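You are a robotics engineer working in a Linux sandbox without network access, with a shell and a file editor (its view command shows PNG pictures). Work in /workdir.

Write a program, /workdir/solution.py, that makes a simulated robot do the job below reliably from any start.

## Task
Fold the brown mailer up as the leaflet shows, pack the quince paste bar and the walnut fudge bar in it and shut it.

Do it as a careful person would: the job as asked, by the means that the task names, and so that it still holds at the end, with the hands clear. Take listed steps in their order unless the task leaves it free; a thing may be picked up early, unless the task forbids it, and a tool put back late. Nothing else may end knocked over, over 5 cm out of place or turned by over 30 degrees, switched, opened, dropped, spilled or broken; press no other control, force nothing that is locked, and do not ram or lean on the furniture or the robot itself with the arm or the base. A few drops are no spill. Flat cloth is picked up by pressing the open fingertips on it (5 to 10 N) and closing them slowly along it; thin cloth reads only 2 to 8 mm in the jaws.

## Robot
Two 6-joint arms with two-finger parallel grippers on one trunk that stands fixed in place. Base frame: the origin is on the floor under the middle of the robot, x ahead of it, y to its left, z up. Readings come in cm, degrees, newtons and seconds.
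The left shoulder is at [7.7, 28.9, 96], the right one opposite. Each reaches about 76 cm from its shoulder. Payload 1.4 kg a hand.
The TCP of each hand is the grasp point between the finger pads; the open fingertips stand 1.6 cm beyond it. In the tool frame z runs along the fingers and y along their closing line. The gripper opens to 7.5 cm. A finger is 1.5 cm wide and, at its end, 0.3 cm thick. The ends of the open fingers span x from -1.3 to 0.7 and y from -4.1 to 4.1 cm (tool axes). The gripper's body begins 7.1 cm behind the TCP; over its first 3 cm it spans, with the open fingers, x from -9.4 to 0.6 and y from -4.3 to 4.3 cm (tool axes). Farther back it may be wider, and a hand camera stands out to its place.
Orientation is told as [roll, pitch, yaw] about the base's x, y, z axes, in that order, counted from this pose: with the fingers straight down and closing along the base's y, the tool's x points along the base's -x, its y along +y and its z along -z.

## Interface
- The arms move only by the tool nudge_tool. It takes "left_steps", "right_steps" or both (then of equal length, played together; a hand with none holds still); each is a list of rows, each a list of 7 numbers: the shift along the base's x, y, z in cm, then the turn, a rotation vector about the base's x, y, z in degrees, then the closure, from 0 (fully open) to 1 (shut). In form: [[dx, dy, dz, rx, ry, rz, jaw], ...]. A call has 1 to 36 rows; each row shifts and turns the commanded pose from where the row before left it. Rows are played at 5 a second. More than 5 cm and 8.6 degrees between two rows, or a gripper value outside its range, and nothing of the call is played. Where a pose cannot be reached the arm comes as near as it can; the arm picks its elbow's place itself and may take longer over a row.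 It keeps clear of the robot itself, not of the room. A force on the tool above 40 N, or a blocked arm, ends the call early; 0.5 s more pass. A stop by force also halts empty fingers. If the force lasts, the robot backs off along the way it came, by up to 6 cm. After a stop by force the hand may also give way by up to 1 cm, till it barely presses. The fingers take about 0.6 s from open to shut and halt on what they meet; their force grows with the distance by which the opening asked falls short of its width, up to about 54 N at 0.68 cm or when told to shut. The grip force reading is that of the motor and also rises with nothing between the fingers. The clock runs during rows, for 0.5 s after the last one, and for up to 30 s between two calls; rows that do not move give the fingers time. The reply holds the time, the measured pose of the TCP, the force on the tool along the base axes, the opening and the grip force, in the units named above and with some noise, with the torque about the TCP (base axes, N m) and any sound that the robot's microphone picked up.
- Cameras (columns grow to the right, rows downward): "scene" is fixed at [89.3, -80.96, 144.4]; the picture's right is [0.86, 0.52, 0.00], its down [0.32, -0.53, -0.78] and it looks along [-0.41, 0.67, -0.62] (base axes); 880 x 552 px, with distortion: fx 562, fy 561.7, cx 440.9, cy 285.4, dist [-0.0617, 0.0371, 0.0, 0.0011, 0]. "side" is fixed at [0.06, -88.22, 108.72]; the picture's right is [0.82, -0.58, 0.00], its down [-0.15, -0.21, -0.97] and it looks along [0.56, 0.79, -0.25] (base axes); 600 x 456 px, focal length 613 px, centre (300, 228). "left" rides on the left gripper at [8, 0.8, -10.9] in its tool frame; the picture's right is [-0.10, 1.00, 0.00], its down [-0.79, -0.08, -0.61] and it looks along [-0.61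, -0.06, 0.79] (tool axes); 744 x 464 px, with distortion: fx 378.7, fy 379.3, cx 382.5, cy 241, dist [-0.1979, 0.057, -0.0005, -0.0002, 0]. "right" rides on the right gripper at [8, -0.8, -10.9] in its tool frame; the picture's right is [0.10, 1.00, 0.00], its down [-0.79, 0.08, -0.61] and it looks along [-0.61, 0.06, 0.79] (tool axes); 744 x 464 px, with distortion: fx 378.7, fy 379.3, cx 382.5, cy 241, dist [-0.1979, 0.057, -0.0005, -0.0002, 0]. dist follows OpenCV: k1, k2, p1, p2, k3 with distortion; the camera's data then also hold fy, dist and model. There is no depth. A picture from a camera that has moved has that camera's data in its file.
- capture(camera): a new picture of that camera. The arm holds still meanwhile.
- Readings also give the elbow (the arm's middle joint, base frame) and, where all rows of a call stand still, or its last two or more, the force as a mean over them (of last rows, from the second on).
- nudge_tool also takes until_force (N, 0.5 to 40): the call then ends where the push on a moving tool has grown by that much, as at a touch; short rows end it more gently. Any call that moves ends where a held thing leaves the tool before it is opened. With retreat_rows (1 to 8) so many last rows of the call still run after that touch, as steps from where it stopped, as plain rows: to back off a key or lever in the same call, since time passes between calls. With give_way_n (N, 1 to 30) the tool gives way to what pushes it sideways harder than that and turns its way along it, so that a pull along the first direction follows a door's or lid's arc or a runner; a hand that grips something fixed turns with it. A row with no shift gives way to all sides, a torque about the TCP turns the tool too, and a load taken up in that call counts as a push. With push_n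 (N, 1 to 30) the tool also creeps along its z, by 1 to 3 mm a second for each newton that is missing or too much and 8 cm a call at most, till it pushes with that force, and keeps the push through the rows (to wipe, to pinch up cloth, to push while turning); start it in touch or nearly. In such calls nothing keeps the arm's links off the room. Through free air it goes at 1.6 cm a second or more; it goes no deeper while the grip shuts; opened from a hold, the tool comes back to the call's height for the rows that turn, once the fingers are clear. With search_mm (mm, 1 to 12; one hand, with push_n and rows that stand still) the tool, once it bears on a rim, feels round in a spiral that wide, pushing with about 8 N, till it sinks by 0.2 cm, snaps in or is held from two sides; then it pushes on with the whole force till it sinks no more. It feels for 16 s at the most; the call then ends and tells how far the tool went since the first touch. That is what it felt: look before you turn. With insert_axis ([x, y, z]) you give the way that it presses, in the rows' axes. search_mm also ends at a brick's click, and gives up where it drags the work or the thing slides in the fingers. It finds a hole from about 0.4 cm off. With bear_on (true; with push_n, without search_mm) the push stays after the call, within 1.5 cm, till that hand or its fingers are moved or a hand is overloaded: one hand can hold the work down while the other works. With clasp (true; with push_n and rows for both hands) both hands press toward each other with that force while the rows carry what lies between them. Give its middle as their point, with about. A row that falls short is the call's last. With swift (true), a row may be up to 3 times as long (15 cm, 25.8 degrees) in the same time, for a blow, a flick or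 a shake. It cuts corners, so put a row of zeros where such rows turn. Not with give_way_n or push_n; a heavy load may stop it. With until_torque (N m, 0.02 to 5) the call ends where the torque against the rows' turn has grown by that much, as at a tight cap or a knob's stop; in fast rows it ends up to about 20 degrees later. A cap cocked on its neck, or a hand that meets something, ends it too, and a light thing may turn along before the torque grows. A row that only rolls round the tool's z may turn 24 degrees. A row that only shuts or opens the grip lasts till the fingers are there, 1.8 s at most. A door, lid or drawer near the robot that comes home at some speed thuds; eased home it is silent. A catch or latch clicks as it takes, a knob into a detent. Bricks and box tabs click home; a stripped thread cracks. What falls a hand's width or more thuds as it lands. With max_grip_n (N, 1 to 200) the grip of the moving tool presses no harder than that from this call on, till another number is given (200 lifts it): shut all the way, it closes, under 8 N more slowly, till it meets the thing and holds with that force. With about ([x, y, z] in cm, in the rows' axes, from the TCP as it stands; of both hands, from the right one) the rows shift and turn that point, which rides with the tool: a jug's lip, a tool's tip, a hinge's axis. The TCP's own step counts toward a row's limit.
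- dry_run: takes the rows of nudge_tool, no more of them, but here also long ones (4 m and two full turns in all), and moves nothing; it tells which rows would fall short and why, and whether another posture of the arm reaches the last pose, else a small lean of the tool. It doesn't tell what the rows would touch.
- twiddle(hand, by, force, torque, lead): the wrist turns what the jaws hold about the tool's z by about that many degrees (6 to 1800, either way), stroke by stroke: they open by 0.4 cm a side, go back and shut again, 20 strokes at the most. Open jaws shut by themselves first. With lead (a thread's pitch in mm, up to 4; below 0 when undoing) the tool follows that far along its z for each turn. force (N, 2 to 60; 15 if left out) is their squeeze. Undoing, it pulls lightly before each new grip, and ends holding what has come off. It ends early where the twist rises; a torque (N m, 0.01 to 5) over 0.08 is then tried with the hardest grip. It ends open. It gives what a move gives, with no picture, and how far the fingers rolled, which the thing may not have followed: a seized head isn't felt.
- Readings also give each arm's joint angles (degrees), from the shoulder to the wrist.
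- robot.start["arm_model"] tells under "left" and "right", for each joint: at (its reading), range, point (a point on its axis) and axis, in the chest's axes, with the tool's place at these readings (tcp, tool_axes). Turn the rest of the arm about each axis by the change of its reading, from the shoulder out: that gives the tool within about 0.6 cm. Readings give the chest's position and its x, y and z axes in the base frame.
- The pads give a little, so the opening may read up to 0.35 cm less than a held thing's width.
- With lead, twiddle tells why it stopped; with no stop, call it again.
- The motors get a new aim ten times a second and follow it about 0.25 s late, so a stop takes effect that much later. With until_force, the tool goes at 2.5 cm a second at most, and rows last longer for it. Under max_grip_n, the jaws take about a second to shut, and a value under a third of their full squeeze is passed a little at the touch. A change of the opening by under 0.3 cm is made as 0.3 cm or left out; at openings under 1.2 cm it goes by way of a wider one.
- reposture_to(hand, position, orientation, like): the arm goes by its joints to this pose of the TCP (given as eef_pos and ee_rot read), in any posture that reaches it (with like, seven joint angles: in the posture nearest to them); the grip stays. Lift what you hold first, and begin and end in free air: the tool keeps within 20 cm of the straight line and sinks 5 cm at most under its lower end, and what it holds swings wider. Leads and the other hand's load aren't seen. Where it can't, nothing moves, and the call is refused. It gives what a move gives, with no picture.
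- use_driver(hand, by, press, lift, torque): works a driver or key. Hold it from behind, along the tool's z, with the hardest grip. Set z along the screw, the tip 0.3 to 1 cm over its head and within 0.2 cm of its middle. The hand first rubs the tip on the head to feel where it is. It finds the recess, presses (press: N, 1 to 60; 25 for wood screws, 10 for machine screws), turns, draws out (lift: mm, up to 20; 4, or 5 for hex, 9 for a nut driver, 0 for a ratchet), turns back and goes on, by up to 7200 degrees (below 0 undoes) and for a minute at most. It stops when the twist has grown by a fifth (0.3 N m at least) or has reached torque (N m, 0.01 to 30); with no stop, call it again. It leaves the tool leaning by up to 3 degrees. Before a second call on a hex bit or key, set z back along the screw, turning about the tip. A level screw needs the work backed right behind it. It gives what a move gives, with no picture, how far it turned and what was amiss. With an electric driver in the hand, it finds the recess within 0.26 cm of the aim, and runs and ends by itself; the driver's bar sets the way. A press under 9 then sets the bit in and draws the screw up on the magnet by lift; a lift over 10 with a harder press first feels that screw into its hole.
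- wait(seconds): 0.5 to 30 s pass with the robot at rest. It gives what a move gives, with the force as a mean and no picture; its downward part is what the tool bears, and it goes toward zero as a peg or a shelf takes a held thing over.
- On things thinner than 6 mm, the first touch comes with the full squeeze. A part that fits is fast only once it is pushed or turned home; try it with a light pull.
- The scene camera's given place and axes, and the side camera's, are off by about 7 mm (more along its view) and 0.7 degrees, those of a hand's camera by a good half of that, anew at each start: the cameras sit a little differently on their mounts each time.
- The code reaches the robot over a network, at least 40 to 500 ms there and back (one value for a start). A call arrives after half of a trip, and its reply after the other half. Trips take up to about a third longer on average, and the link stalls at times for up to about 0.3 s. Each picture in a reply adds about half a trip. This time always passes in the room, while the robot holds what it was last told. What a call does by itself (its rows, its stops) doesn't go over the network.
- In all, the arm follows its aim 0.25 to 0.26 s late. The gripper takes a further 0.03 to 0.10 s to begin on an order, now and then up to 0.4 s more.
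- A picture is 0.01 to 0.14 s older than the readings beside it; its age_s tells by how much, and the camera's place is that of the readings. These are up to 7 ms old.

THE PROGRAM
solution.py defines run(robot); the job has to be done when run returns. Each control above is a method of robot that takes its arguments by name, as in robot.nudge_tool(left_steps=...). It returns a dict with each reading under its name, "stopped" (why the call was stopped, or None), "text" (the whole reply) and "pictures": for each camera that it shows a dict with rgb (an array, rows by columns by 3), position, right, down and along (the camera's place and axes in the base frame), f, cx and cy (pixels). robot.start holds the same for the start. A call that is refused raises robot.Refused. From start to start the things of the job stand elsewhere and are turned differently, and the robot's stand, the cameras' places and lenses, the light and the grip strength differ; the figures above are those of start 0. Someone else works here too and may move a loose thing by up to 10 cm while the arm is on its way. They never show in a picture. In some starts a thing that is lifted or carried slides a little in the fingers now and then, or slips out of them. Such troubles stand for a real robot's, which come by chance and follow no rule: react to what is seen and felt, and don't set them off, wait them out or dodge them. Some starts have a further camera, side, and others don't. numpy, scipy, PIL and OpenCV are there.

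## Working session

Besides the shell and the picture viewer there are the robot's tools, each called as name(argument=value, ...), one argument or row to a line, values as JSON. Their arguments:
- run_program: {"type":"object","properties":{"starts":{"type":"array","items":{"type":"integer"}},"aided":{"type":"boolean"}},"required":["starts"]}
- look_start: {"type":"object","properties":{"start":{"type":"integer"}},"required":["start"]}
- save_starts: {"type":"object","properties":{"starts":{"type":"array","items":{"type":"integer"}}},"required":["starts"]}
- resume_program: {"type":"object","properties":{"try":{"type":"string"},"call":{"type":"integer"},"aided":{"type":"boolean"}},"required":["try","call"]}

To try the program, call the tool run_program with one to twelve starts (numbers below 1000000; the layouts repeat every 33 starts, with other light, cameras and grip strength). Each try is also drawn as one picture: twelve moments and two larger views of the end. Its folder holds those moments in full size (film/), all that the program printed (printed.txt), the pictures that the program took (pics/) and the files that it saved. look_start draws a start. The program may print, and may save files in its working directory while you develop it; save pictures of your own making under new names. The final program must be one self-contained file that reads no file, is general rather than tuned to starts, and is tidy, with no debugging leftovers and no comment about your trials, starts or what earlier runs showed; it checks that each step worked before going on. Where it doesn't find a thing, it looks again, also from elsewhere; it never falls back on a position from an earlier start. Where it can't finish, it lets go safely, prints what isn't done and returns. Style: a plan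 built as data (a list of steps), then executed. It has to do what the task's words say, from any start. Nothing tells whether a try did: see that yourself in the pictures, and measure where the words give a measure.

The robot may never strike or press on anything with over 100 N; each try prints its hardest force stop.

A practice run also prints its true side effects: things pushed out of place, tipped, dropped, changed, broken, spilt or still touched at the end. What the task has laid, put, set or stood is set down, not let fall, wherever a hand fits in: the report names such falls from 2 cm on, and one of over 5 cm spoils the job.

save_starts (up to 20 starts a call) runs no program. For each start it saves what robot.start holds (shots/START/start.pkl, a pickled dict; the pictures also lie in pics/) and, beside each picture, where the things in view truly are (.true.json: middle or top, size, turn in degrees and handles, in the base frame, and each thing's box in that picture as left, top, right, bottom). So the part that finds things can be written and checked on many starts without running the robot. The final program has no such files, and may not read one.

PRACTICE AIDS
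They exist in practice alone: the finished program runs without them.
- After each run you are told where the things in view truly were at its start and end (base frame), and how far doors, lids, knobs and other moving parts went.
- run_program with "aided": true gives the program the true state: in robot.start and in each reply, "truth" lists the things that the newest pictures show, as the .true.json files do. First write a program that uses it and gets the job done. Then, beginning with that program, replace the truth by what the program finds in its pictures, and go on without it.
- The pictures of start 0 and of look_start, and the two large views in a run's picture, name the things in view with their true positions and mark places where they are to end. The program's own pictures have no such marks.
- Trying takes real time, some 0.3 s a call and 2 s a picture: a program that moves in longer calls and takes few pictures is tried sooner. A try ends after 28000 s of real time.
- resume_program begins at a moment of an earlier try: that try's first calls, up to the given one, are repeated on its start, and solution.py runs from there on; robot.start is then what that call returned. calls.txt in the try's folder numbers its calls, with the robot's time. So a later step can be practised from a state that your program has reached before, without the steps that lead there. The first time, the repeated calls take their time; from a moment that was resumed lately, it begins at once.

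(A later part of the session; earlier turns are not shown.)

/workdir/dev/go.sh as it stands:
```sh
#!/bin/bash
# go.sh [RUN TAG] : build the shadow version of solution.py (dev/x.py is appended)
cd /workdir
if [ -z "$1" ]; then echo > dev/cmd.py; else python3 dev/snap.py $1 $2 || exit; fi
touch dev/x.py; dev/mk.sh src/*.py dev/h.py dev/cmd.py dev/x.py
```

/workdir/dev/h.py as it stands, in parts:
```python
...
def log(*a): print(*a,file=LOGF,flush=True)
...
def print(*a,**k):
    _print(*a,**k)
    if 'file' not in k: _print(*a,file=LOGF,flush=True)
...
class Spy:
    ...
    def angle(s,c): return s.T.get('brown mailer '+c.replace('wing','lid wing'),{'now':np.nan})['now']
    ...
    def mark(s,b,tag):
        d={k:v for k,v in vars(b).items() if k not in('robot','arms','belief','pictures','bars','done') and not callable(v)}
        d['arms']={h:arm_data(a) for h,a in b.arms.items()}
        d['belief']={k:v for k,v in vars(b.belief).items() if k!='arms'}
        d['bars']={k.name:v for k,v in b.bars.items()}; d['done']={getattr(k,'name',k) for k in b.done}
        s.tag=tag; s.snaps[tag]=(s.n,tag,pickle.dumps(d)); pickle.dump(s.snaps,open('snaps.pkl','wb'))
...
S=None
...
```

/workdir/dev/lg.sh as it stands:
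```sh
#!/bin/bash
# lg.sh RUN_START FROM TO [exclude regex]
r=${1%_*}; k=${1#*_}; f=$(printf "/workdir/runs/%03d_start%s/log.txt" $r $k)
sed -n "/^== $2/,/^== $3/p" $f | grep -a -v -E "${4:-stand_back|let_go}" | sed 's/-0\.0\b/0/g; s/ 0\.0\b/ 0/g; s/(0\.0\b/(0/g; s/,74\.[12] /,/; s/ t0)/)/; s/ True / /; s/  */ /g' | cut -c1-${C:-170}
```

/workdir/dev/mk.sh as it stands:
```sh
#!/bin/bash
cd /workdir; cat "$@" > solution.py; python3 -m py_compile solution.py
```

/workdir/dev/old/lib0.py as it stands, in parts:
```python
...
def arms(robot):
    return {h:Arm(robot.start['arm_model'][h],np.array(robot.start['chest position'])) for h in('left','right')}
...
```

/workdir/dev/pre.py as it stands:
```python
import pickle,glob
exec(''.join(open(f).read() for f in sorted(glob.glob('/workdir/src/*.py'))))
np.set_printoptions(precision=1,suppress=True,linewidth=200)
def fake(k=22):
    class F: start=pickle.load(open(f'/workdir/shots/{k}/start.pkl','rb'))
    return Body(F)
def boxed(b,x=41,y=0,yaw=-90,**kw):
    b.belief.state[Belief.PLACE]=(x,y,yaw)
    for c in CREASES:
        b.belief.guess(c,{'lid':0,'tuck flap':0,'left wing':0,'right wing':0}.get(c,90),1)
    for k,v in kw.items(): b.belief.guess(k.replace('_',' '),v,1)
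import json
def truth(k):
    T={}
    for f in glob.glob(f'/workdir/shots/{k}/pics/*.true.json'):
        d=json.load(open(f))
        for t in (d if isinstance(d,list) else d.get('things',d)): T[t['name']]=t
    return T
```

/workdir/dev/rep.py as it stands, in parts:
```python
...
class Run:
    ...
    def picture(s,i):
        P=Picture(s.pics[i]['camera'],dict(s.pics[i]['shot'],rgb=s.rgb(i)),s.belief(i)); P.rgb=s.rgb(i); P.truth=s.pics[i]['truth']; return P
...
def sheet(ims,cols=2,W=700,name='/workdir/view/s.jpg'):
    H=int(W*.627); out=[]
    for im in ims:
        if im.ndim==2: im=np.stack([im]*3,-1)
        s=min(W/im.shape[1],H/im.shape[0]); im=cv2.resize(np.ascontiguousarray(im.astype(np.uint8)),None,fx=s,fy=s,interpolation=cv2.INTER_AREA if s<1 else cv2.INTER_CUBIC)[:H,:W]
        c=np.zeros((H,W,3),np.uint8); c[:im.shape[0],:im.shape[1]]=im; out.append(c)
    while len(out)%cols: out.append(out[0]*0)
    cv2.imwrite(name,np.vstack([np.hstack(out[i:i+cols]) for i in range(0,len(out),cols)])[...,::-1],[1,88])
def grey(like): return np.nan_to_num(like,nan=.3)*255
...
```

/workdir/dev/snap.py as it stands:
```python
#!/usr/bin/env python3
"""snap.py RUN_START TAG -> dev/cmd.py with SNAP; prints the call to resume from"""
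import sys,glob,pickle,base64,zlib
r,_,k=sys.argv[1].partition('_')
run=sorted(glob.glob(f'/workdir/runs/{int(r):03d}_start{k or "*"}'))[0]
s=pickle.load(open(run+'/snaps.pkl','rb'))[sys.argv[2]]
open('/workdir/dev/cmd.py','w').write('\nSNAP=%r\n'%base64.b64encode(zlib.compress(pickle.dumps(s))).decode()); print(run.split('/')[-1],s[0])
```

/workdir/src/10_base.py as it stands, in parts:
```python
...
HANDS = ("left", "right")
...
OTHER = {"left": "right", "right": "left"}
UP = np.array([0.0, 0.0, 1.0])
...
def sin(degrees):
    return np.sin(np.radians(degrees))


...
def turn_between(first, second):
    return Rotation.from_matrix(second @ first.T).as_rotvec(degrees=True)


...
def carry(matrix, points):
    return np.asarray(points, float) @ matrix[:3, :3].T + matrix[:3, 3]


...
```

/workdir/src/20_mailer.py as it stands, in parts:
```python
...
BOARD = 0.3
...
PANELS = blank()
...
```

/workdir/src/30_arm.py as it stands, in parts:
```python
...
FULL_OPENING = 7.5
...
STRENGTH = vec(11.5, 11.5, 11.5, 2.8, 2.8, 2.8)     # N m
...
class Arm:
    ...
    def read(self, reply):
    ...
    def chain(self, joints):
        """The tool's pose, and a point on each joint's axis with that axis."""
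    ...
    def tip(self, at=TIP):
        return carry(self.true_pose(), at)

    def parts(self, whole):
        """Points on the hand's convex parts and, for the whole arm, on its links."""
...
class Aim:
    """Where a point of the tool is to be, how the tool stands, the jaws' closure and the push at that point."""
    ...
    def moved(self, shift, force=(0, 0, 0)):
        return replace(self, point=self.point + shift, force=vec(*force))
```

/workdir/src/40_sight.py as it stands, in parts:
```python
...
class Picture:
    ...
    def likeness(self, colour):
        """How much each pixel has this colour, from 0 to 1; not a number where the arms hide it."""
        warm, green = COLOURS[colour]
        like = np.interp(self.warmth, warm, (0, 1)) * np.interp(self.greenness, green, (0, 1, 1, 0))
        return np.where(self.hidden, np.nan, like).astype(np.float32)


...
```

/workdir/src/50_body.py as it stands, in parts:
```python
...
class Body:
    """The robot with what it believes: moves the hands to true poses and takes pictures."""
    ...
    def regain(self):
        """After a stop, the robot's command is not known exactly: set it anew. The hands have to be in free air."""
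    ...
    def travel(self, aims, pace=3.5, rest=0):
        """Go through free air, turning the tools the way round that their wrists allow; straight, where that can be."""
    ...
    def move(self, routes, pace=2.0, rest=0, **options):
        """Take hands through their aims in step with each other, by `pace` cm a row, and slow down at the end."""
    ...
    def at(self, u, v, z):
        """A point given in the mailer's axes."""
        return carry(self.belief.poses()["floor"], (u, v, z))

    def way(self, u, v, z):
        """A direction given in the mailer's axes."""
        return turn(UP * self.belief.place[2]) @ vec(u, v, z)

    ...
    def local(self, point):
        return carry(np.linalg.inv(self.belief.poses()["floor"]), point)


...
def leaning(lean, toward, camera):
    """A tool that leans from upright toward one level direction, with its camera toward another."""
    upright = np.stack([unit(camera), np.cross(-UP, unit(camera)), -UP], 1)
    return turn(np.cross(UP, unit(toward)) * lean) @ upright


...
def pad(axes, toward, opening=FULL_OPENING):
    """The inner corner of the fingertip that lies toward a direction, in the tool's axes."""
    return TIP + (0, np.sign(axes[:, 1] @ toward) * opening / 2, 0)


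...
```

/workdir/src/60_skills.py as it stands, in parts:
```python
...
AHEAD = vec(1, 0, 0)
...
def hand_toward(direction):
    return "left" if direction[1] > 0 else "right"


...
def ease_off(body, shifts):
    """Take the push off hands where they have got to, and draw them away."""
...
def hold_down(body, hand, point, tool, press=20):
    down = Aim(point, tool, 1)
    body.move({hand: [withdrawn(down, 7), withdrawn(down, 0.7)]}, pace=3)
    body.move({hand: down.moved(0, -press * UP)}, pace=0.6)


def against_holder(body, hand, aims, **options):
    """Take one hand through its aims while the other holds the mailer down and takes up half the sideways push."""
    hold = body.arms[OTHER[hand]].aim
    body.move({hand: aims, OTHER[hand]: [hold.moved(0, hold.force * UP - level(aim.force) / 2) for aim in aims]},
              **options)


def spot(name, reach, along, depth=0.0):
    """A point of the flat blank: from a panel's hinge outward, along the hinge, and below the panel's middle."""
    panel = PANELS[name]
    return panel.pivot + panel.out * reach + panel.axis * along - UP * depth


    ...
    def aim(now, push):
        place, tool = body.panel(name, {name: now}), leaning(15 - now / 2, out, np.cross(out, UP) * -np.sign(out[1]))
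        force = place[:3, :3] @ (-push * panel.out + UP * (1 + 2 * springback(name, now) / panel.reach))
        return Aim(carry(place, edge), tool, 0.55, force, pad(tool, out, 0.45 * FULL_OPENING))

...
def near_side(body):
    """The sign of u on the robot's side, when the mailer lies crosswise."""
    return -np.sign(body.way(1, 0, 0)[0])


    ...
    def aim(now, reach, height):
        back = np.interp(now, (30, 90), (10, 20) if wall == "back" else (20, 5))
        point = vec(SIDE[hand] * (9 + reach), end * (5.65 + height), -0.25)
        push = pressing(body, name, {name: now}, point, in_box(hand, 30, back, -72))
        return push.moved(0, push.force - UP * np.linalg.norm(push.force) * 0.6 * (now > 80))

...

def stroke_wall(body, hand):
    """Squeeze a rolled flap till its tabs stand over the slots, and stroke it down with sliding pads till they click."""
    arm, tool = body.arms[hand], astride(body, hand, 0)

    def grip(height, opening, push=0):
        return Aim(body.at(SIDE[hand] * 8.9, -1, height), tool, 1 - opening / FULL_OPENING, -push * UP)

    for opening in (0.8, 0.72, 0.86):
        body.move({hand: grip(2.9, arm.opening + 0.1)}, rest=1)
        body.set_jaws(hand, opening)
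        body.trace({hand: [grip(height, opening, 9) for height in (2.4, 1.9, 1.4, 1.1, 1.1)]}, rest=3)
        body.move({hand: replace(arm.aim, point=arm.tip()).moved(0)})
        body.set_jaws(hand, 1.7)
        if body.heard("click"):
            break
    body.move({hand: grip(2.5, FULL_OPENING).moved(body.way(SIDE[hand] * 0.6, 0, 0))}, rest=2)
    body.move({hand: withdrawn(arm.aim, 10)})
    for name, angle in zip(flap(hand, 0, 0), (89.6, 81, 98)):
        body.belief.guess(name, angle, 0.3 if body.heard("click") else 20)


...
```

```bash
cd /workdir && cat > /tmp/t1.py <<'E'
exec(open('/workdir/dev/pre.py').read())
def load(run,tag):
    r,k=run.split('_'); b=fake(int(k)); d=pickle.loads(pickle.load(open(f'/workdir/runs/{int(r):03d}_start{k}/snaps.pkl','rb'))[tag][2])
    for h,a in d.pop('arms').items():
        a['aim']=Aim(**a['aim']); vars(b.arms[h]).update(a)
    vars(b.belief).update(d['belief']); b.depth=d['depth']; return b
def play(b,arms,commands,**o):
    for a,(c,j) in zip(arms,commands[-1]):
        a.command=a.chain(c)[0]; a.asked=c; a.jaw=j; a.joints=a.goal; a.reading=a.chain(a.goal)[0]; a.opening=7.5*(1-j)
        if np.linalg.norm(a.aim.force)>12: b.log.append((a.name[0],c-a.goal,np.linalg.norm(a.command[:3,3]-a.reading[:3,3]),np.linalg.norm(turn_between(a.command[:3,:3],a.reading[:3,:3]))))
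Body.play=play; Body.wait=lambda b,s:None
class Stop(Exception): pass
def look(b,*a,**k): raise Stop
Body.look=look
for run,tag,f in (('62_8','4.1',raise_front_wall),('62_21','4.1',raise_front_wall),('62_0','4.1',raise_front_wall),('62_22','4.1',raise_front_wall),('62_21','5.1',raise_back_wall),('62_22','5.1',raise_back_wall),('62_0','5.1',raise_back_wall)):
    b=load(run,tag); b.log=[]
    try: f(b)
    except Stop: pass
    print(run,tag)
    pairs=[l for l in b.log]
    for l in pairs[3:5]+pairs[9:11]: print('   ',l[0],l[1],'%.1f cm %.1f deg'%l[2:])
E
python3 /tmp/t1.py
```

```text
62_8 4.1
    l [  4.3   0.   -0.6  -3.4 -16.2   4.2] 7.7 cm 16.7 deg
    r [ 2.1  7.2  2.2 -1.6  5.6 -0.3] 8.3 cm 9.5 deg
    l [  4.4  -0.4  -1.3  -6.3 -16.3   4.4] 8.7 cm 18.2 deg
    r [ 2.2  7.2  2.1 -1.8  5.5 -0.2] 8.2 cm 9.2 deg
62_21 4.1
    l [  4.   -0.1  -1.4  -4.5 -15.9   4.3] 7.5 cm 16.7 deg
    r [ 2.1  6.8  1.8 -4.5  5.8 -0.1] 7.0 cm 7.1 deg
    l [  4.1  -0.4  -1.6  -7.7 -15.9   4.4] 8.6 cm 18.4 deg
    r [ 2.2  6.8  1.8 -4.7  5.7 -0.1] 7.0 cm 6.9 deg
62_0 4.1
    r [  4.1   0.   -0.9  -3.4 -16.    4.2] 7.4 cm 16.2 deg
    l [ 2.2  7.   2.  -3.2  5.7 -0.2] 7.7 cm 8.1 deg
    r [  4.2  -0.3  -1.4  -6.7 -16.1   4.4] 8.4 cm 17.8 deg
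    l [ 2.2  7.   2.  -3.4  5.6 -0.1] 7.6 cm 7.9 deg
62_22 4.1
    r [  3.8  -0.1  -1.2  -4.4 -16.    4.3] 7.3 cm 16.9 deg
    l [ 2.   6.8  1.9 -1.9  6.1 -0.4] 7.4 cm 9.0 deg
    r [  3.9  -0.6  -1.7  -7.6 -16.1   4.4] 8.5 cm 18.9 deg
    l [ 2.   6.8  1.8 -2.1  6.  -0.3] 7.3 cm 8.7 deg
62_21 5.1
    r [  4.    0.1  -0.4  -2.7 -16.3   4.2] 7.2 cm 16.4 deg
    l [ 2.   7.2  2.1 -0.6  8.3 -0.9] 9.0 cm 11.7 deg
    r [  4.1  -0.4  -1.3  -6.  -16.4   4.3] 8.2 cm 17.9 deg
    l [ 2.   7.2  2.1 -0.8  8.2 -0.8] 8.9 cm 11.5 deg
62_22 5.1
    l [  3.7  -0.2  -1.8  -5.6 -15.7   4.3] 7.6 cm 17.3 deg
    r [ 2.   6.9  2.   0.2  7.5 -0.9] 8.3 cm 11.5 deg
    l [  3.8  -0.3  -1.9  -8.7 -15.5   4.4] 8.6 cm 18.9 deg
    r [ 2.   6.9  1.9  0.   7.4 -0.8] 8.2 cm 11.3 deg
62_0 5.1
    l [  4.1  -0.2  -1.7  -5.3 -15.8   4.3] 8.0 cm 17.2 deg
    r [ 2.2  7.   2.  -2.8  9.2 -0.9] 8.4 cm 10.8 deg
    l [  4.2   0.1  -1.7  -8.2 -15.8   4.4] 8.8 cm 18.5 deg
    r [ 2.2  7.   2.  -3.   9.1 -0.9] 8.3 cm 10.7 deg
```

```bash
cd /workdir && cat > dev/x.py <<'E'
def offs(A): return '%.1fcm'%np.linalg.norm(A.command[:3,3]-A.reading[:3,3])+str(A.asked-A.joints)
def pry2(body, hand, name, along, push, top, lean=15, step=2.0, rows=5):
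    panel, arm = PANELS[name], body.arms[hand]
    out, edge = body.way(*panel.out), spot(name, panel.reach, along, 0.05)
    def aim(now, push):
        place, tool = body.panel(name, {name: now}), leaning(lean - now / 2, out, np.cross(out, UP) * -np.sign(out[1]))
        force = place[:3, :3] @ (-push * panel.out + UP * (1+ min(now,12)/12*2.5))
        return Aim(carry(place, edge), tool, 0.55, force, pad(tool, out, 0.45 * FULL_OPENING))
    touch = aim(0, 0).moved(0)
    body.travel({hand: touch.moved(1.5 * out + 6 * UP)})
    body.move({hand: touch.moved(1.2 * out + 0.7 * UP)}, pace=3)
    against_holder(body, hand, [touch.moved(1.2 * out, -2 * UP), touch.moved(0, -2 * UP - 5 * out), touch.moved(0, -2 * UP - push * out)], pace=0.5)
    o=[]
    for now in np.arange(0,top+1,step):
        goal = aim(now, push)
        against_holder(body, hand, [goal], pace=0.06)
        p=body.local(arm.tip(goal.at)); o.append('%.0f:%.1f/%.2f'%(now,S.angle(name),p[2]-panel.reach*sin(S.angle(name))))
        if (goal.point - arm.tip(goal.at)) @ out > 1.8: break
    print(name,'R',push,'lean',lean,' '.join(o))
    here = replace(arm.aim, point=arm.tip(touch.at))
    against_holder(body, hand, [here.moved(0.5 * out), here.moved(2 * out), here.moved(4 * out + 7 * UP)], pace=1.5)
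    print('  set',S.angle(name))
def EXP(body):
    back, u = body.way(0, 1, 0), 3 * near_side(body)
    hand, tool = hand_toward(-back), leaning(25, back, -AHEAD)
    body.travel({OTHER[hand]: Aim(body.at(u, 6, 10), tool, 1)})
    hold_down(body, OTHER[hand], body.at(u, 3.5, BOARD), tool,18)
    for push,lean in ((8,15),(10,15),(10,28),(12,15),(14,15)):
        pry2(body,hand,'front wall',-u,push,30,lean)
        if S.angle('front wall')>8: break
    H=OTHER[hand]; A=body.arms[H]; STRENGTH[:]=(20,20,20,5,5,5)
    try:
        for f in range(20,34,1):
            body.move({H:A.aim.moved(0,-f*UP)},rest=3); last=(f,offs(A))
    except Trouble as t: print('blocked after',last,t)
    ease_off(body,{H:8*UP}); body.regain(); S.mark(body,'5.x')
    hand, holding = hand_toward(back), leaning(32, -back, -AHEAD)
    holder = OTHER[hand]
    body.travel({holder: Aim(body.at(0, -6, 13), holding, 1), hand: Aim(body.at(0, 32, 12), leaning(15, back, -AHEAD), 0.55)})
    body.move({holder: Aim(body.at(0, 10, 9), holding, 1)}, pace=3)
    hold_down(body, holder, body.at(u, 14, BOARD), holding,18)
    body.look()
    for push,lean in ((8,28),(10,28),(12,15),(14,15)):
        pry2(body,hand,'tuck flap',u,push,30,lean)
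        if S.angle('tuck flap')>8: break
    A=body.arms[hand]; tool=leaning(15,back,-AHEAD); t=Aim(body.at(0,31,0),tool,1)
    body.move({hand:[t.moved(3*UP),t.moved(0,-14*UP)]})
    try:
        for f in np.arange(3,9,.5):
            body.move({hand:t.moved(0,-16*UP+f*AHEAD)},rest=3); last=(f,offs(A))
    except Trouble as t: print('blocked after',last,t)
    print(last)
E
dev/go.sh 62_0 4.1
```

```text
062_start0 125
```

resume_program(
  try="062_start0",
  call=125,
  aided=true,
)

```text
start 0: the program ran to its end; ended at 247 s after 34 calls; force stops 1, the hardest at 40 N; side effects: sweets box is still touched; picture: runs/063_start0/film.png
truly, at the start (base frame, cm): brown mailer middle [47.2, -0.8, 74.1], turned -54.0 degrees; quince paste bar middle [48.4, 34.0, 74.9], turned -13.0 degrees; brown mailer inside top [47.5, -0.6, 74.3], turned -54.0 degrees; walnut fudge bar middle [59.0, -49.2, 74.8], turned -31.0 degrees; brown mailer left inner wall middle [36.0, 14.6, 74.1], turned to 0.0 degrees (shut 90.0, open 0.0); brown mailer left wall top middle [37.9, 11.9, 74.1], turned to 0.0 degrees (shut 90.0, open 0.0); brown mailer left front ear middle [33.5, 3.4, 74.1], turned to -0.0 degrees (shut 90.0, open 0.0); brown mailer left outer wall middle [39.9, 9.2, 74.1], turned to -0.0 degrees (shut 90.0, open 0.0); brown mailer left back ear middle [47.4, 13.5, 74.1], turned to 0.0 degrees (shut 90.0, open 0.0); brown mailer front wall middle [40.2, -5.9, 74.1], turned to 0.0 degrees (shut 90.0, open 0.0); brown mailer back wall middle [54.3, 4.3, 74.1], turned to -0.0 degrees (shut 90.0, open 0.0); brown mailer left lid wing middle [55.1, 17.8, 74.1], turned to 0.0 degrees (shut 90.0, open 0.0); brown mailer lid middle [61.2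, 9.3, 74.1], turned to -0.0 degrees (shut 90.0, open 0.0); brown mailer right front ear middle [47.0, -15.2, 74.1], turned to -0.0 degrees (shut 90.0, open 0.0); brown mailer right outer wall middle [54.5, -10.9, 74.1], turned to -0.0 degrees (shut 90.0, open 0.0); brown mailer right back ear middle [60.9, -5.1, 74.1], turned to 0.0 degrees (shut 90.0, open 0.0)
truly, at the end (base frame, cm): brown mailer middle [42.3, -8.8, 74.2], turned 0.0 degrees; quince paste bar middle [41.7, 41.7, 74.9], turned 0.0 degrees; brown mailer inside top [42.3, -8.4, 74.3], turned 0.0 degrees; walnut fudge bar middle [40.8, -41.3, 74.8], turned 0.0 degrees; brown mailer back wall middle [42.3, -0.1, 74.1], turned to 0.0 degrees (shut 90.0, open 0.0); brown mailer front wall middle [42.3, -17.5, 74.2], turned to 0.0 degrees (shut 90.0, open 0.0); brown mailer left back ear middle [30.9, -0.2, 74.2], turned to 0.1 degrees (shut 90.0, open 0.0); brown mailer left front ear middle [30.8, -17.4, 74.1], turned to -0.1 degrees (shut 90.0, open 0.0); brown mailer left outer wall middle [29.9, -8.8, 74.2], turned to 0.3 degrees (shut 90.0, open 0.0); brown mailer lid middle [42.4, 8.4, 74.2], turned to 0.1 degrees (shut 90.0, open 0.0); brown mailer left wall top middle [26.5, -8.8, 74.2], turned to -0.1 degrees (shut 90.0, open 0.0); brown mailer left lid wing middle [31.9, 8.5, 74.2], turned to 0.0 degrees (shut 90.0, open 0.0); brown mailer right back ear middle [53.8, -0.3, 74.2], turned to 0.0 degrees (shut 90.0, open 0.0); brown mailer right front ear middle [53.8, -17.4, 74.2], turned to 0.1 degrees (shut 90.0, open 0.0); brown mailer right outer wall middle [54.7, -8.8, 74.2], turned to 0.3 degrees (shut 90.0, open 0.0); brown mailer left inner wall middle [23.2, -8.8, 74.2], turned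 to -0.0 degrees (shut 90.0, open 0.0)
truly, parts that move: brown mailer left inner wall turns from 90 (shut) to 0 (open) degrees: 0 at the start, 0 to 0 on the way, -0 at the end; brown mailer left wall top turns from 90 (shut) to 0 (open) degrees: 0 at the start, -0.1 to 0 on the way, -0.1 at the end; brown mailer left front ear turns from 90 (shut) to 0 (open) degrees: -0 at the start, -0.1 to -0 on the way, -0.1 at the end; brown mailer left outer wall turns from 90 (shut) to 0 (open) degrees: -0 at the start, -0.1 to 0.7 on the way, 0.3 at the end; brown mailer left back ear turns from 90 (shut) to 0 (open) degrees: 0 at the start, 0 to 0.1 on the way, 0.1 at the end; brown mailer front wall turns from 90 (shut) to 0 (open) degrees: 0 at the start, 0 to 12.7 on the way, 0 at the end; brown mailer back wall turns from 90 (shut) to 0 (open) degrees: -0 at the start, -0 to 4.7 on the way, 0 at the end; brown mailer left lid wing turns from 90 (shut) to 0 (open) degrees: 0 at the start, -0.1 to 0 on the way, 0 at the end
front wall R 8 lean 15 0:0.0/-0.02 2:0.5/-0.03 4:2.9/-0.06 6:0.6/1.48
  set 0.6
front wall R 10 lean 15 0:0.4/-0.04 2:0.5/-0.07 4:1.7/-0.11 6:5.8/-0.10 8:7.5/-0.05 10:8.4/0.03 12:9.3/0.11 14:9.4/0.17 16:10.0/0.29 18:10.2/0.35 20:10.9/0.48 22:11.4/0.71 24:11.4/0.70 26:12.4/1.05 28:12.7/1.16 30:12.7/1.39
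^^^^^^^^^^^^^^^^^^^^^^^^^^^^^^^^^^^^^^^^^^^^^^^^^^^^^^^^^^^^^^^^^^^^^^^^^^^^^^^
              **options)
              ^^^^^^^^^^
  File "solution.py", line 1850, in <lambda>
    old=getattr(cls,name); setattr(cls,name,lambda *a,**k:f(old,*a,**k))
                                                          ~^^^^^^^^^^^^
  File "solution.py", line 1860, in _
    try: return old(b,routes,*a,**k)
                ~~~^^^^^^^^^^^^^^^^^
  File "solution.py", line 785, in move
    self.play(arms, commands + commands[-1:] * rest, **options)
    ~~~~~~~~~^^^^^^^^^^^^^^^^^^^^^^^^^^^^^^^^^^^^^^^^^^^^^^^^^^
  File "solution.py", line 818, in play
    raise Trouble(f"the move was cut short ({fault})")
<run_path>.Trouble: the move was cut short (stopped in row 3 (left hand): the force on the tool passed its limit at 40 N (the readings are from after the stop); the commanded pose is now the measured one)

END  call 159 t246 cpu0 pics 3 M(42.3,-8.8,74.2 y0 t0) err(1.0 -0.2 -0.3) 
tries
```

```bash
cd /workdir && tail -n 40 runs/063_start0/log.txt | grep -a -E "^  [0-9]|EXTRA" | tail -n 14 | cut -c1-170
```

```text
  147 pry2 r(-2.9 -11.7 0.7)F(1 -11 -2) l(-2.9 4.2 0.7)e(0.1 0.7 0.4)F(1 7 23) fwall=8
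  148 pry2 r(-2.9 -11.7 0.9)F(1 -11 -2) l(-2.9 4.2 0.8)e(0.1 0.7 0.5)F(0 8 23) 
  149 pry2 r(-2.9 -11.7 1.1)F(0 -12 -2) l(-2.9 4.2 0.8)e(0.1 0.7 0.5)F(-0 8 22) fwall=9
  150 pry2 r(-2.9 -11.6 1.2)F(0 -12 -3) l(-2.9 4.2 0.8)e(0.1 0.7 0.5)F(-0 8 23) 
  151 pry2 r(-2.9 -11.6 1.4)F(1 -12 -2) l(-2.9 4.2 0.8)e(0.1 0.7 0.5)F(-1 8 23) 
  152 pry2 r(-3.0 -11.6 1.4)e(0.0 -0.1 -0.6)F(0 -12 -2) l(-2.9 4.2 0.8)e(0.1 0.7 0.5)F(-0 8 23) bwall=2
  153 pry2 r(-3.0 -11.6 1.6)e(0.0 -0.1 -0.6)F(-1 -12 -2) l(-2.9 4.2 0.8)e(0.1 0.7 0.5)F(0 8 23) fwall=11 M(42.3,-8.8,74.3 y0 t2)
  154 pry2 r(-3.0 -11.5 1.9)e(0.0 -0.2 -0.5)F(1 -12 -1) l(-2.9 4.2 0.8)e(0.1 0.7 0.5)F(0 7 23) 
  155 pry2 r(-3.0 -11.5 1.9)e(0.0 -0.3 -0.7)F(0 -11 -2) l(-2.9 4.2 0.8)e(0.1 0.7 0.5)F(1 8 23) 
  156 pry2 r(-3.0 -11.5 2.4)e(0.0 -0.3 -0.4)F(-1 -12 -1) l(-2.9 4.2 0.8)e(0.1 0.7 0.5)F(0 7 23) fwall=12 bwall=4 M(42.3,-8.8,74.5 y0 t4)
  157 pry2 r(-3.0 -11.5 2.5)e(0.0 -0.4 -0.5)F(-0 -12 -0) l(-2.9 4.2 0.8)e(0.1 0.7 0.5)F(-0 7 22) 
  158 pry2 r(-3.0 -11.4 2.7)e(0.0 -0.5 -0.4)F(-2 -12 -0) l(-2.9 4.2 0.8)e(0.1 0.7 0.5)F(1 7 24) 
  EXTRA 159 nudge_tool {'stopped in row 3 (left hand)': 'the force on the tool passed its limit at 40 N (the readings are from after the stop); the commanded pose is now 
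  159 pry2 r(-3.0 -9.8 2.7) l(-3.2 4.2 0.7) fwall=0 bwall=0 M(42.3,-8.8,74.2 y0 t0)
```

```bash
cd /workdir
cat > dev/ld.py <<'E'
exec(open('/workdir/dev/pre.py').read())
from scipy.spatial import cKDTree
def load(run,tag):
    r,k=run.split('_'); b=fake(int(k)); d=pickle.loads(pickle.load(open(f'/workdir/runs/{int(r):03d}_start{k}/snaps.pkl','rb'))[tag][2])
    for h,a in d.pop('arms').items():
        a['aim']=Aim(**a['aim']); vars(b.arms[h]).update(a)
    vars(b.belief).update(d['belief']); b.depth=d['depth']; b.log=[]; return b
def cmd_points(a):
    q=copy(a); q.joints=a.asked; q.reading=a.command; q.flaws=0*a.flaws; return q.parts(True)
def gap(b):
    L,R=(cmd_points(b.arms[h]) for h in HANDS)
    return min((cKDTree(p).query(q)[0].min(),i,j) for i,p in enumerate(L) for j,q in enumerate(R))
def play(b,arms,commands,**o):
    for a,(c,j) in zip(arms,commands[-1]):
        a.command=a.chain(c)[0]; a.asked=c; a.jaw=j; a.joints=a.goal; a.reading=a.chain(a.goal)[0]; a.opening=7.5*(1-j)
    b.log.append((gap(b),max(np.linalg.norm(a.command[:3,3]-a.reading[:3,3]) for a in b.arms.values())))
Body.play=play; Body.wait=lambda b,s:None
class Stop(Exception): pass
def look(b,*a,**k): raise Stop
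Body.look=look
E
cat > /tmp/t1.py <<'E'
exec(open('/workdir/dev/ld.py').read())
for run,tag,f in (('62_8','4.1',raise_front_wall),('62_21','4.1',raise_front_wall),('62_10','4.1',raise_front_wall),('62_15','4.1',raise_front_wall),('62_0','4.1',raise_front_wall),('62_22','4.1',raise_front_wall),('62_10','5.1',raise_back_wall),('62_21','5.1',raise_back_wall),('62_22','5.1',raise_back_wall),('62_0','5.1',raise_back_wall)):
    b=load(run,tag)
    try: f(b)
    except Stop: pass
    print(run,tag,' '.join('%.1f(%d%d)'%g for g,o in b.log[-9:]),'off %.1f'%max(o for g,o in b.log))
E
python3 /tmp/t1.py
```

```text
62_8 4.1 2.4(12) 2.4(12) 2.2(12) 1.2(18) 0.6(18) 0.2(18) 0.2(18) 0.2(18) 14.1(18) off 12.2
62_21 4.1 3.2(12) 3.2(12) 2.9(12) 2.2(12) 1.3(18) 0.3(18) 0.3(18) 0.3(18) 14.6(18) off 10.4
62_10 4.1 3.6(20) 3.6(20) 3.2(20) 2.4(20) 1.5(80) 0.5(80) 0.5(80) 0.5(80) 14.6(80) off 11.5
62_15 4.1 3.1(12) 3.1(12) 2.8(12) 1.9(18) 0.8(18) 0.6(12) 0.6(12) 0.6(12) 13.9(18) off 11.0
62_0 4.1 3.5(20) 3.6(20) 3.3(20) 2.6(80) 1.8(80) 1.0(80) 1.0(80) 1.0(80) 14.9(80) off 11.2
62_22 4.1 3.1(20) 3.1(20) 2.8(20) 2.1(20) 1.0(80) 0.5(20) 0.5(20) 0.5(20) 14.2(80) off 11.3
62_10 5.1 3.0(12) 2.9(12) 2.6(12) 1.9(12) 1.2(18) 0.4(12) 0.4(12) 0.4(12) 13.9(18) off 13.6
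62_21 5.1 3.0(20) 3.1(20) 2.6(80) 1.7(80) 1.1(80) 0.7(80) 0.7(80) 0.7(80) 14.6(80) off 12.9
62_22 5.1 2.0(12) 2.1(12) 1.8(12) 1.0(18) 0.6(18) 0.1(18) 0.1(18) 0.1(18) 13.6(18) off 12.2
62_0 5.1 2.6(12) 2.6(12) 2.4(18) 1.3(18) 0.8(18) 0.3(12) 0.3(12) 0.3(12) 15.0(18) off 11.6
```

```bash
cd /workdir && for s in "22 4.1 5.1" "22 5.1 6.1" "0 4.2 5.1" "0 5.1 6.1"; do set -- $s; echo "-- $s"; dev/lg.sh 62_$1 $2 $3 | grep -a -E " pry .*(wall|tuck)=|look#.*(wall|tuck)=" | sed -E 's/ [lr]\([^)]*\)(e\([^)]*\))?(F\([^)]*\))? ([a-z]*=)/ \3/; s/F\([^)]*\)//' | cut -c1-70 | tr '\n' ';'; echo; done; echo; grep -a -c "pry_flap" runs/062_start{0,10,21,22}/log.txt;  dev/lg.sh 62_10 10.1 11.1 | grep -a pry_flap | cut -c1-140
```

```text
-- 22 4.1 5.1
 68 pry r(-3.3 -11.5 0.9) fwall=8; 69 pry r(-2.3 -4.1 3.1)e(0.7 7.4 1.0) fwall=0; 78 pry r(-3.1 -11.4 0.9) fwall=7; 79 pry r(-3.1 -11.2 1.7) fwall=14; 80 pry r(-3.1 -11.0 2.4)e(-0.1 0.2 -0.6) fwall=22; 82 pry r(-2.3 -2.8 4.6)e(0.7 7.9 -0.2) fwall=7; 91 pry r(-3.3 -11.1 0.9)e(-0.3 0.7 0.1) fwall=13; 92 pry r(-3.3 -11.0 1.4)e(-0.3 0.6 -0.2) fwall=18; 93 pry r(-3.3 -10.7 2.1)e(-0.3 0.7 -0.4) fwall=26; 94 pry r(-3.3 -10.3 3.0)e(-0.3 0.8 -0.4) fwall=36; 97 pry r(-3.6 -15.5 9.9)e(-0.3 -1.3 -0.1) fwall=25;
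-- 22 5.1 6.1
 127 pry l(-3.2 28.1 1.0) tuck=10; 128 pry l(-3.2 27.9 1.8) tuck=18; 129 pry l(-3.2 27.5 2.7) tuck=29; 130 pry l(-1.5 18.6 3.7)e(1.5 -8.6 0.4) tuck=9;
-- 0 4.2 5.1
 177 pry r(-3.2 -11.7 0.7) fwall=7; 178 pry r(-3.2 -11.5 1.6)e(-0.2 0 -0.7) fwall=16; 179 pry r(-2.7 -2.8 3.7)e(0.3 8.4 0.3) fwall=7; 188 pry r(-3.1 -11.3 0.9) fwall=15; 189 pry r(-3.1 -11.1 1.6)e(-0.1 0.5 0) fwall=22; 190 pry r(-3.1 -10.8 2.4)e(-0.1 0.6 0) fwall=30; 191 pry r(-3.1 -10.3 3.1)e(-0.1 0.7 0.1) fwall=38; 194 pry r(-3.3 -14.5 9.8) fwall=18;
-- 0 5.1 6.1
 224 pry l(-3.1 28.2 0.7) tuck=6; 225 pry l(-3.1 28.0 1.8) tuck=17; 226 pry l(-2.5 19.4 3.6)e(0.5 -8.2 0.7) tuck=1; 235 pry l(-3.2 28.0 0.7) tuck=6; 236 pry l(-3.2 27.8 1.7) tuck=17; 237 pry l(-2.5 19.7 3.3)e(0.5 -8.0 0.8) tuck=5 M(42.8,-9.3,y0); 246 pry l(-3.3 27.9 0.7) tuck=10; 247 pry l(-3.3 27.8 1.5) tuck=19; 248 pry l(-3.3 27.6 2.0) tuck=25; 249 pry l(-3.3 27.0 3.0)e(-0.3 -0.5 0.2) tuck=37; 252 pry l(-3.6 31.6 10.2)e(-0.2 0.5 0.1) tuck=17;

runs/062_start0/log.txt:18
runs/062_start10/log.txt:18
runs/062_start21/log.txt:27
runs/062_start22/log.txt:18
 376 pry_flap r(23.1 0 7.8) 
 377 pry_flap r(23.1 0 0.7) 
 378 pry_flap r(21.9 -0.1 0.1)F(7 -2 6) l(-1.8 -0.8 0.5)e(0.2 -0.5 0.2)F(-2 -0 24) 
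 379 pry_flap r(21.9 -0.1 0.2)F(7 -1 1) l(-1.8 -0.8 0.5)e(0.2 -0.5 0.2)F(-2 -0 24) 
 380 pry_flap r(21.9 -0.1 0.9)F(9 1 -1) l(-1.7 -0.8 0.6)e(0.3 -0.5 0.3)F(-4 0 24) Rout=2 Rtop=2
 381 pry_flap r(21.4 -0.2 2.7)F(8 -0 0) l(-1.7 -0.8 0.6)e(0.3 -0.5 0.3)F(-3 0 25) Rout=-0 Rtop=12 Rin=12
 382 pry_flap r(20.5 -0.1 4.2)F(6 -1 2) l(-1.8 -0.8 0.5)e(0.2 -0.5 0.2)F(-2 -0 24) Rtop=15 Rin=26
 383 pry_flap r(19.1 -0.1 5.4)F(7 -2 2) l(-1.9 -0.8 0.5)e(0.1 -0.5 0.2)F(-2 0 22) bwall=88 Rtop=-1 Rin=17
 384 pry_flap r(23.7 -0.2 5.2) l(-2.2 -0.8 0.4)e(-0.2 -0.5 0.1)F(1 -1 23) 
```

```bash
cd /workdir && for s in "0 10.1 10.2" "0 10.2 11.1" "0 11.1 11.2" "21 10.1 10.2" "10 10.1 11.1" "10 11.1 12.1" "21 11.1 12.1"; do set -- $s; echo "-- $s"; dev/lg.sh 62_$1 $2 $3 | grep -a -B1 -E " stroke_wall|EXTRA" | grep -v "^--" | sed -E 's/stroke_wall //; s/nudge_tool//; s/EXTRA//; s/e\([^)]*\)//' | cut -c1-100 | head -n 14; done
```

```text
-- 0 10.1 10.2
 424 roll_flap r(6.5 -0.4 3.2)F(-1 0 6) Rin=61 M(40.4,0.8,y-90)
 425 r(8.2 -0.6 3.1) M(40.1,0.3,y-90)
 427 r(7.9 -0.3 3.3)F(3 -3 17)w1.78 g47 Rout=89 Rtop=89 Rin=75 M(40.2,0.8,y-89)
 428 r(8.1 -0.3 3.4)F(2 -4 23)w1.57 g34 Rtop=81 Rin=87
 429 r(8.4 -0.4 3.0)F(2 -9 33)w1.26 g32 Rtop=73 Rin=100
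  430  {'stopped in row 4 (right hand)': 'the force on the tool passed its limit at 43 N (the readin
 430 r(8.2 -0.5 3.1)w1.23 g29 Rin=102
-- 0 10.2 11.1
 463 roll_flap r(7.0 -1.0 2.7) Rtop=73 Rin=89
 464 r(8.7 -1.0 2.8) M(40.5,0.5,y-88 t1)
 466 r(8.8 -0.9 2.7)F(1 -2 14)w0.88 g23 Rout=90 Rin=107 M(40.7,1.0,y-89)
 467 r(8.9 -0.8 2.8)F(0 -2 18)w0.88 g24 
 468 r(8.9 -0.8 2.7)F(3 -5 25)w0.91 g24 Rbear=90 Rtop=79 Rin=101
  469  {'heard': 'click, click'} None
 469 r(9.0 -0.9 2.1)F(4 -8 29)w0.91 g25 
 470 r(9.0 -0.8 1.7)F(3 -9 30)w0.91 g25 
 471 r(9.0 -0.7 2.1)w0.88 g24 
 473 r(9.7 -1.3 2.2) Rin=99
 474 r(9.5 -5.4 11.7) 
-- 0 11.1 11.2
 504 roll_flap l(-6.6 -1.2 6.0) Ltop=78
  505  {'stopped in row 1 (left hand)': 'the held thing left the tool; the commanded pose is now the
 510 roll_flap l(-6.3 -0.5 3.2)F(0 -1 7) Lin=60
 511 l(-8.4 -1.1 3.2) M(40.9,1.0,y-87)
 513 l(-7.7 -0.7 3.3)F(-2 -2 16)w1.71 g38 Ltop=86 Lin=80 M(40.9,0.2,y-89)
 514 l(-8.0 -0.6 3.3)F(-3 -4 25)w1.44 g54 Ltop=77 Lin=93
 515 l(-8.2 -0.8 3.0)F(-2 -7 30)w1.19 g31 Ltop=72 Lin=103
  516  {'stopped in row 4 (left hand)': 'the force on the tool passed its limit at 43 N (the reading
 516 l(-8.2 -0.8 3.2)w1.19 g30 
-- 21 10.1 10.2
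 384 roll_flap r(6.9 -0.8 3.0)F(-0 -1 7) Rin=61 M(41.5,-0.3,y-90)
 385 r(9.5 -1.6 2.7) M(40.7,-1.8,y-90)
 387 r(9.3 -1.3 3.0)F(2 -3 17)w1.68 g37 Rtop=82 Rin=85 M(40.9,-1.3,y-89)
 388 r(9.2 -1.3 3.0)F(5 -6 23)w1.65 g36 
 389 r(9.3 -1.5 2.6)F(8 -10 32)w1.60 g57 Rtop=80 Rin=89
  390  {'stopped in row 3 (right hand)': 'the force on the tool passed its limit at 40 N (the readin
 390 r(9.0 -1.0 2.8)w1.32 g49 Rtop=73 Rin=100 M(41.1,-0.9,y-88)
-- 10 10.1 11.1
 401 roll_flap r(6.3 -0.4 3.2)F(-1 -0 7) Rtop=94 Rin=66
 402 r(8.2 -1.0 3.1) M(40.8,-0.1,y-90)
 404 r(7.5 -0.6 3.1)F(-0 -0 14)w0.86 g38 Rtop=70 Rin=110 M(41.0,1.1,74.6 y-90 t3)
 405 r(7.7 -0.5 3.1)F(-3 -2 20)w0.86 g38 
 406 r(7.8 -0.5 2.9)F(-0 -6 27)w0.88 g38 M(41.0,1.0,75.1 y-89 t6)
 407 r(8.1 -0.7 2.5)F(0 -8 32)w0.88 g39 Rtop=73 Rin=107
 408 r(8.0 -0.4 2.7)F(0 -6 28)w0.88 g39 Rtop=74 Rin=106 M(41.1,0.9,75.7 y-89 t9)
 409 r(7.9 -0.2 3.4)w0.88 g39 M(41.4,0.7,74.5 y-90 t3)
 411 r(8.8 -1.0 2.6) Rtop=76 Rin=103 M(41.1,0.3,y-90)
 413 r(8.7 -1.0 2.6)F(-2 -1 13)w0.90 g16 M(41.1,-0.1,y-90)
 414 r(8.7 -1.0 2.6)F(-1 -2 17)w0.90 g16 Rtop=79 Rin=101
  415  {'heard': 'click, click'} None
 415 r(8.7 -1.0 2.5)F(1 -4 23)w0.90 g16 fwall=87
 416 r(8.7 -0.8 1.7)F(1 -6 25)w0.92 g17 Rtop=81 Rin=100
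-- 10 11.1 12.1
 457 roll_flap l(-6.4 -0.5 3.2)F(1 -1 6) Lin=60
 458 l(-8.3 -1.1 3.1) M(41.0,0.0,y-90)
 460 l(-7.6 -0.9 3.2)F(-3 -2 14)w1.69 g48 Lout=89 Ltop=86 Lin=80 M(41.2,-0.7,y-90)
 461 l(-7.9 -0.7 3.1)F(0 -3 21)w1.43 g34 Ltop=77 Lin=93
 462 l(-8.1 -0.9 2.7)F(1 -7 29)w1.21 g31 Ltop=72 Lin=102
 463 l(-8.3 -1.0 2.5)F(-0 -10 36)w1.21 g31 
 464 l(-8.3 -0.8 2.6)F(-0 -8 34)w1.19 g30 M(41.2,-0.7,74.5 y-90 t2)
 465 l(-7.9 -0.8 3.6)w0.99 g19 Ltop=70 Lin=108
 467 l(-9.0 -1.1 2.8) M(41.2,-0.2,y-91)
 469 l(-8.9 -1.0 2.7)F(1 -1 14)w0.88 g30 Lin=110 M(41.2,0.1,y-91)
 470 l(-8.9 -1.0 2.7)F(0 -3 19)w0.88 g30 
 471 l(-8.9 -1.0 2.6)F(-2 -7 26)w0.88 g30 
 472 l(-9.0 -1.2 2.2)F(-3 -9 32)w0.88 g31 Ltop=77 Lin=104
  473  {'heard': 'click, click'} None
-- 21 11.1 12.1
 470 roll_flap l(-6.1 -0.3 3.2)F(1 0 6) Lin=60
 471 l(-7.9 -0.7 3.1) M(41.9,-1.3,y-88)
 473 l(-7.4 -0.3 3.2)F(-3 -1 14)w1.79 g44 Lout=89 Ltop=88 Lin=77 M(42.2,-2.0,y-88)
 474 l(-7.6 -0.2 3.3)F(-2 -3 20)w1.25 g57 Ltop=73 Lin=100
 475 l(-7.8 -0.2 3.2)F(-1 -6 27)w1.18 g30 Ltop=71 Lin=104
 476 l(-8.0 -0.4 2.9)F(-0 -7 32)w1.15 g34 M(42.2,-2.0,74.6 y-89 t3)
 477 l(-8.0 -0.1 3.2)F(1 -7 27)w1.11 g31 Lin=106 M(42.2,-1.9,75.0 y-89 t5)
 478 l(-7.6 0 3.1)w0.92 g13 Ltop=78 Lin=102 M(42.7,-2.1,y-89 t1)
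 480 l(-8.6 -0.9 2.5) Lin=100 M(42.4,-1.5,y-89)
  481  {'heard': 'click, click'} None
 482 l(-8.6 -0.8 2.6)F(0 -1 12)w0.91 g16 Ltop=80 M(42.3,-1.2,y-89)
 483 l(-8.6 -0.7 2.6)F(1 -2 17)w0.91 g15 
 484 l(-8.6 -0.7 2.5)F(-0 -4 21)w0.88 g34 
 485 l(-8.6 -0.7 2.5)F(-2 -7 28)w0.88 g34 
```

```bash
cd /workdir && dev/lg.sh 62_0 12.1 12.2 | grep -a -E "look|bar " | cut -c1-150; dev/lg.sh 62_10 12.1 13.3 | cut -c1-130 | grep -a -v take_bar; cat > /tmp/t2.py <<'E'
exec(open('/workdir/dev/rep.py').read())
ims=[]
for name in ('62_10','62_21'):
    R=Run(name)
    for tag in ('12.1','13.1'):
        ids=[i for i,p in enumerate(R.pics) if p['tag']==tag]; i=ids[-4]; P=R.picture(i); print(name,tag,i,P.camera)
        ims.append(P.rgb)
        if tag=='13.1': ims.append(grey(P.likeness('yellow')))
sheet(ims,3,500)
E
python3 /tmp/t2.py
```

```text
== 12.1 pack the quince paste bar call 560 t1032 M(40.9,0.0,y-90) err(1.1 0 0) Ltop=89/93 Lin=90/86 Rtop=90/93 Rin=90/86
 bar quince [113, 114, 115] [ 42.7 41.4 180. ] err [ 1. -0.3 0. ]
 561 take_bar l(-41.7 -5.3 9.6) 
 bar quince [116] [ 42.6 41.9 180. ] err [0.9 0.2 0. ]
 563 take_bar l(-41.8 0.7 4.1) 
 bar quince [117] [ 42.8 41.7 180. ] err [ 1.1 -0. 0. ]
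 565 take_bar l(-41.8 0.5 0.6) 
 566 take_bar l(-41.9 0.4 0.3)w4.51 g7 
 quince paste bar [41.2 41.6 76.4] y0 t1
 567 take_bar l(-41.6 -0.2 1.8)e(0.3 -0.7 -0.4)w4.51 g7 
 quince paste bar [37.4 22.1 76.7] y-90 t10
 568 pack_bar l(-22.2 -3.7 2.1)e(-0.2 -0.7 -0.4)w4.51 g7 
 look#42 570 sl False 212/363 err(1.1 0 0) Ltop=89/93 Lin=90/86 Rtop=90/93 | 
 look#43 570 sl False 213/365 err(1.4 -1.0 -1.1) Ltop=89/93 Lin=90/86 Rtop=90/93 | 
 quince paste bar [36.5 22.3 76.2] y-91 t8
 quince paste bar [36.7 22.2 75.2] y-91 t8
 look#44 582 slr 843/1020 err(1.2 -0.1 0.1) Ltop=89/93 Lin=90/86 Rtop=90/93 | 
== 12.2 pack the quince paste bar call 582 t1067 M(40.9,0.0,y-90) err(1.2 -0.1 0.1) Ltop=89/93 Lin=90/86 Rtop=90/93
== 12.1 pack the quince paste bar call 484 t862 M(41.2,0.0,y-91) err(0.2 0.4 0.1) Ltop=90/93 Lin=90/86 Rtop=90/93 Rin=90/86
 bar quince [95, 96, 97] [ 42.7 41.2 180. ] err [0. 0.3 0. ]
 bar quince [98] [42.6 41.7 0. ] err [-0.1 0.8 0. ]
 bar quince [99] [ 42.7 41.5 180. ] err [-0. 0.6 0. ]
 quince paste bar [42.5 41. 76.4] y0 t1
 quince paste bar [37.8 22. 76.6] y-91 t9
 492 pack_bar l(-22.3 -4.0 1.9)e(-0.3 -1.0 -0.6)w4.51 g7 
 look#37 494 sl 155/199 err(0.1 0.4 0.2) Ltop=90/93 Lin=90/86 Rtop=90/93 Rin=90/86 | 
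 quince paste bar [39.4 0.5 82.5] y-91 t10
 495 pack_bar l(-0.7 -1.9 8.0)e(-0.6 -0.4 -0.5)w4.51 g7 
 quince paste bar [40.3 0.1 80.1] y-92 t10
 496 pack_bar l(-0.5 -0.9 5.6)e(-0.5 -0.3 -0.4)w4.51 g7 
 quince paste bar [41. -0.1 75.7] y-91 t11
 497 set_bar_down l(-0.3 -0.1 1.1)w4.51 g7 M(40.9,0.0,y-91)
 quince paste bar [41.2 -0.1 75.2] y-92 t0
 498 set_bar_down l(-0.2 0.2 1.3)e(-0.2 0.3 0.4) 
 499 set_bar_down l(-0.3 -0.2 9.5) 
 500 pack_bar l(-3.3 -1.1 15.5) lid=-8
 bar quince [102] [41.6 0.2 88.6] err [0.4 0.3 0.6]
 look#38 505 slr 766/813 err(0.2 0.5 -0.4) Ltop=90/93 Lin=90/86 Rtop=90/93 Rin=90/86 | 
== 13.1 pack the walnut fudge bar call 505 t897 M(40.7,0.0,y-90) err(0.2 0.5 -0.4) Ltop=90/93 Lin=90/86 Rtop=90/93 Rin=90/86
 bar walnut [103, 104, 105] None err None
 506 find_bar l(-38.6 -7.3 24.6) r(39.4 -6.6 24.6) 
 bar walnut [106, 107, 108] [ 42.9 -41.6 0. ] err [0.3 0.2 0. ]
 bar walnut [109] [ 43.1 -41.6 180. ] err [0.5 0.2 0. ]
 bar walnut [110] [ 43.2 -41.3 1.4] err [0.6 0.5 1.4]
 walnut fudge bar [ 42.4 -41.7 76.3] y0 t1
 walnut fudge bar [ 37.4 -22.1 76.7] y90 t10
 517 pack_bar r(22.0 -3.3 2.2)w4.31 g7 
 look#39 519 sr 272/313 err(0.1 0.4 -0.5) Ltop=90/93 Lin=90/86 Rtop=90/93 Rin=90/86 | 
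 walnut fudge bar [39.3 -0.5 82.5] y90 t10
 520 pack_bar r(0.3 -1.7 8.1)e(0.4 -0.2 -0.4)w4.31 g7 
 walnut fudge bar [39.9 -0.4 80. ] y90 t10
 521 pack_bar r(0.4 -0.9 5.6)e(0.4 -0.3 -0.4)w4.31 g7 
 walnut fudge bar [40.5 -0.2 77.3] y90 t9
 522 set_bar_down r(0.1 -0.3 2.8)w4.33 g8 
 523 set_bar_down r(0.1 -0.3 2.8) 
 524 set_bar_down r(0 -0.1 11.5) 
 525 pack_bar r(3.4 -1.0 15.6) 
 bar walnut [113] None err None
 look#40 530 slr 771/820 err(0.2 0.4 -0.5) Ltop=90/93 Lin=90/86 Rtop=90/93 Rin=90/86 | 
== 13.2 pack the walnut fudge bar call 530 t933 M(40.7,0.0,y-90) err(0.2 0.4 -0.5) Ltop=90/93 Lin=90/86 Rtop=90/93 Rin=90/86
 bar walnut [114, 115, 116] [41.9 3.8 90. ] err [1.4 4. 0. ]
 bar walnut [117] None err None
pack the walnut fudge bar: the walnut fudge bar has been moved
 look#41 541 slr 771/820 err(0.2 0.5 -0.4) Ltop=90/93 Lin=90/86 Rtop=90/93 Rin=90/86 | 
== 13.3 pack the walnut fudge bar call 541 t947 M(40.7,0.0,y-90) err(0.2 0.5 -0.4) Ltop=90/93 Lin=90/86 Rtop=90/93 Rin=90/86
62_10 12.1 102 left
62_10 13.1 113 right
62_21 12.1 100 left
62_21 13.1 108 right
```

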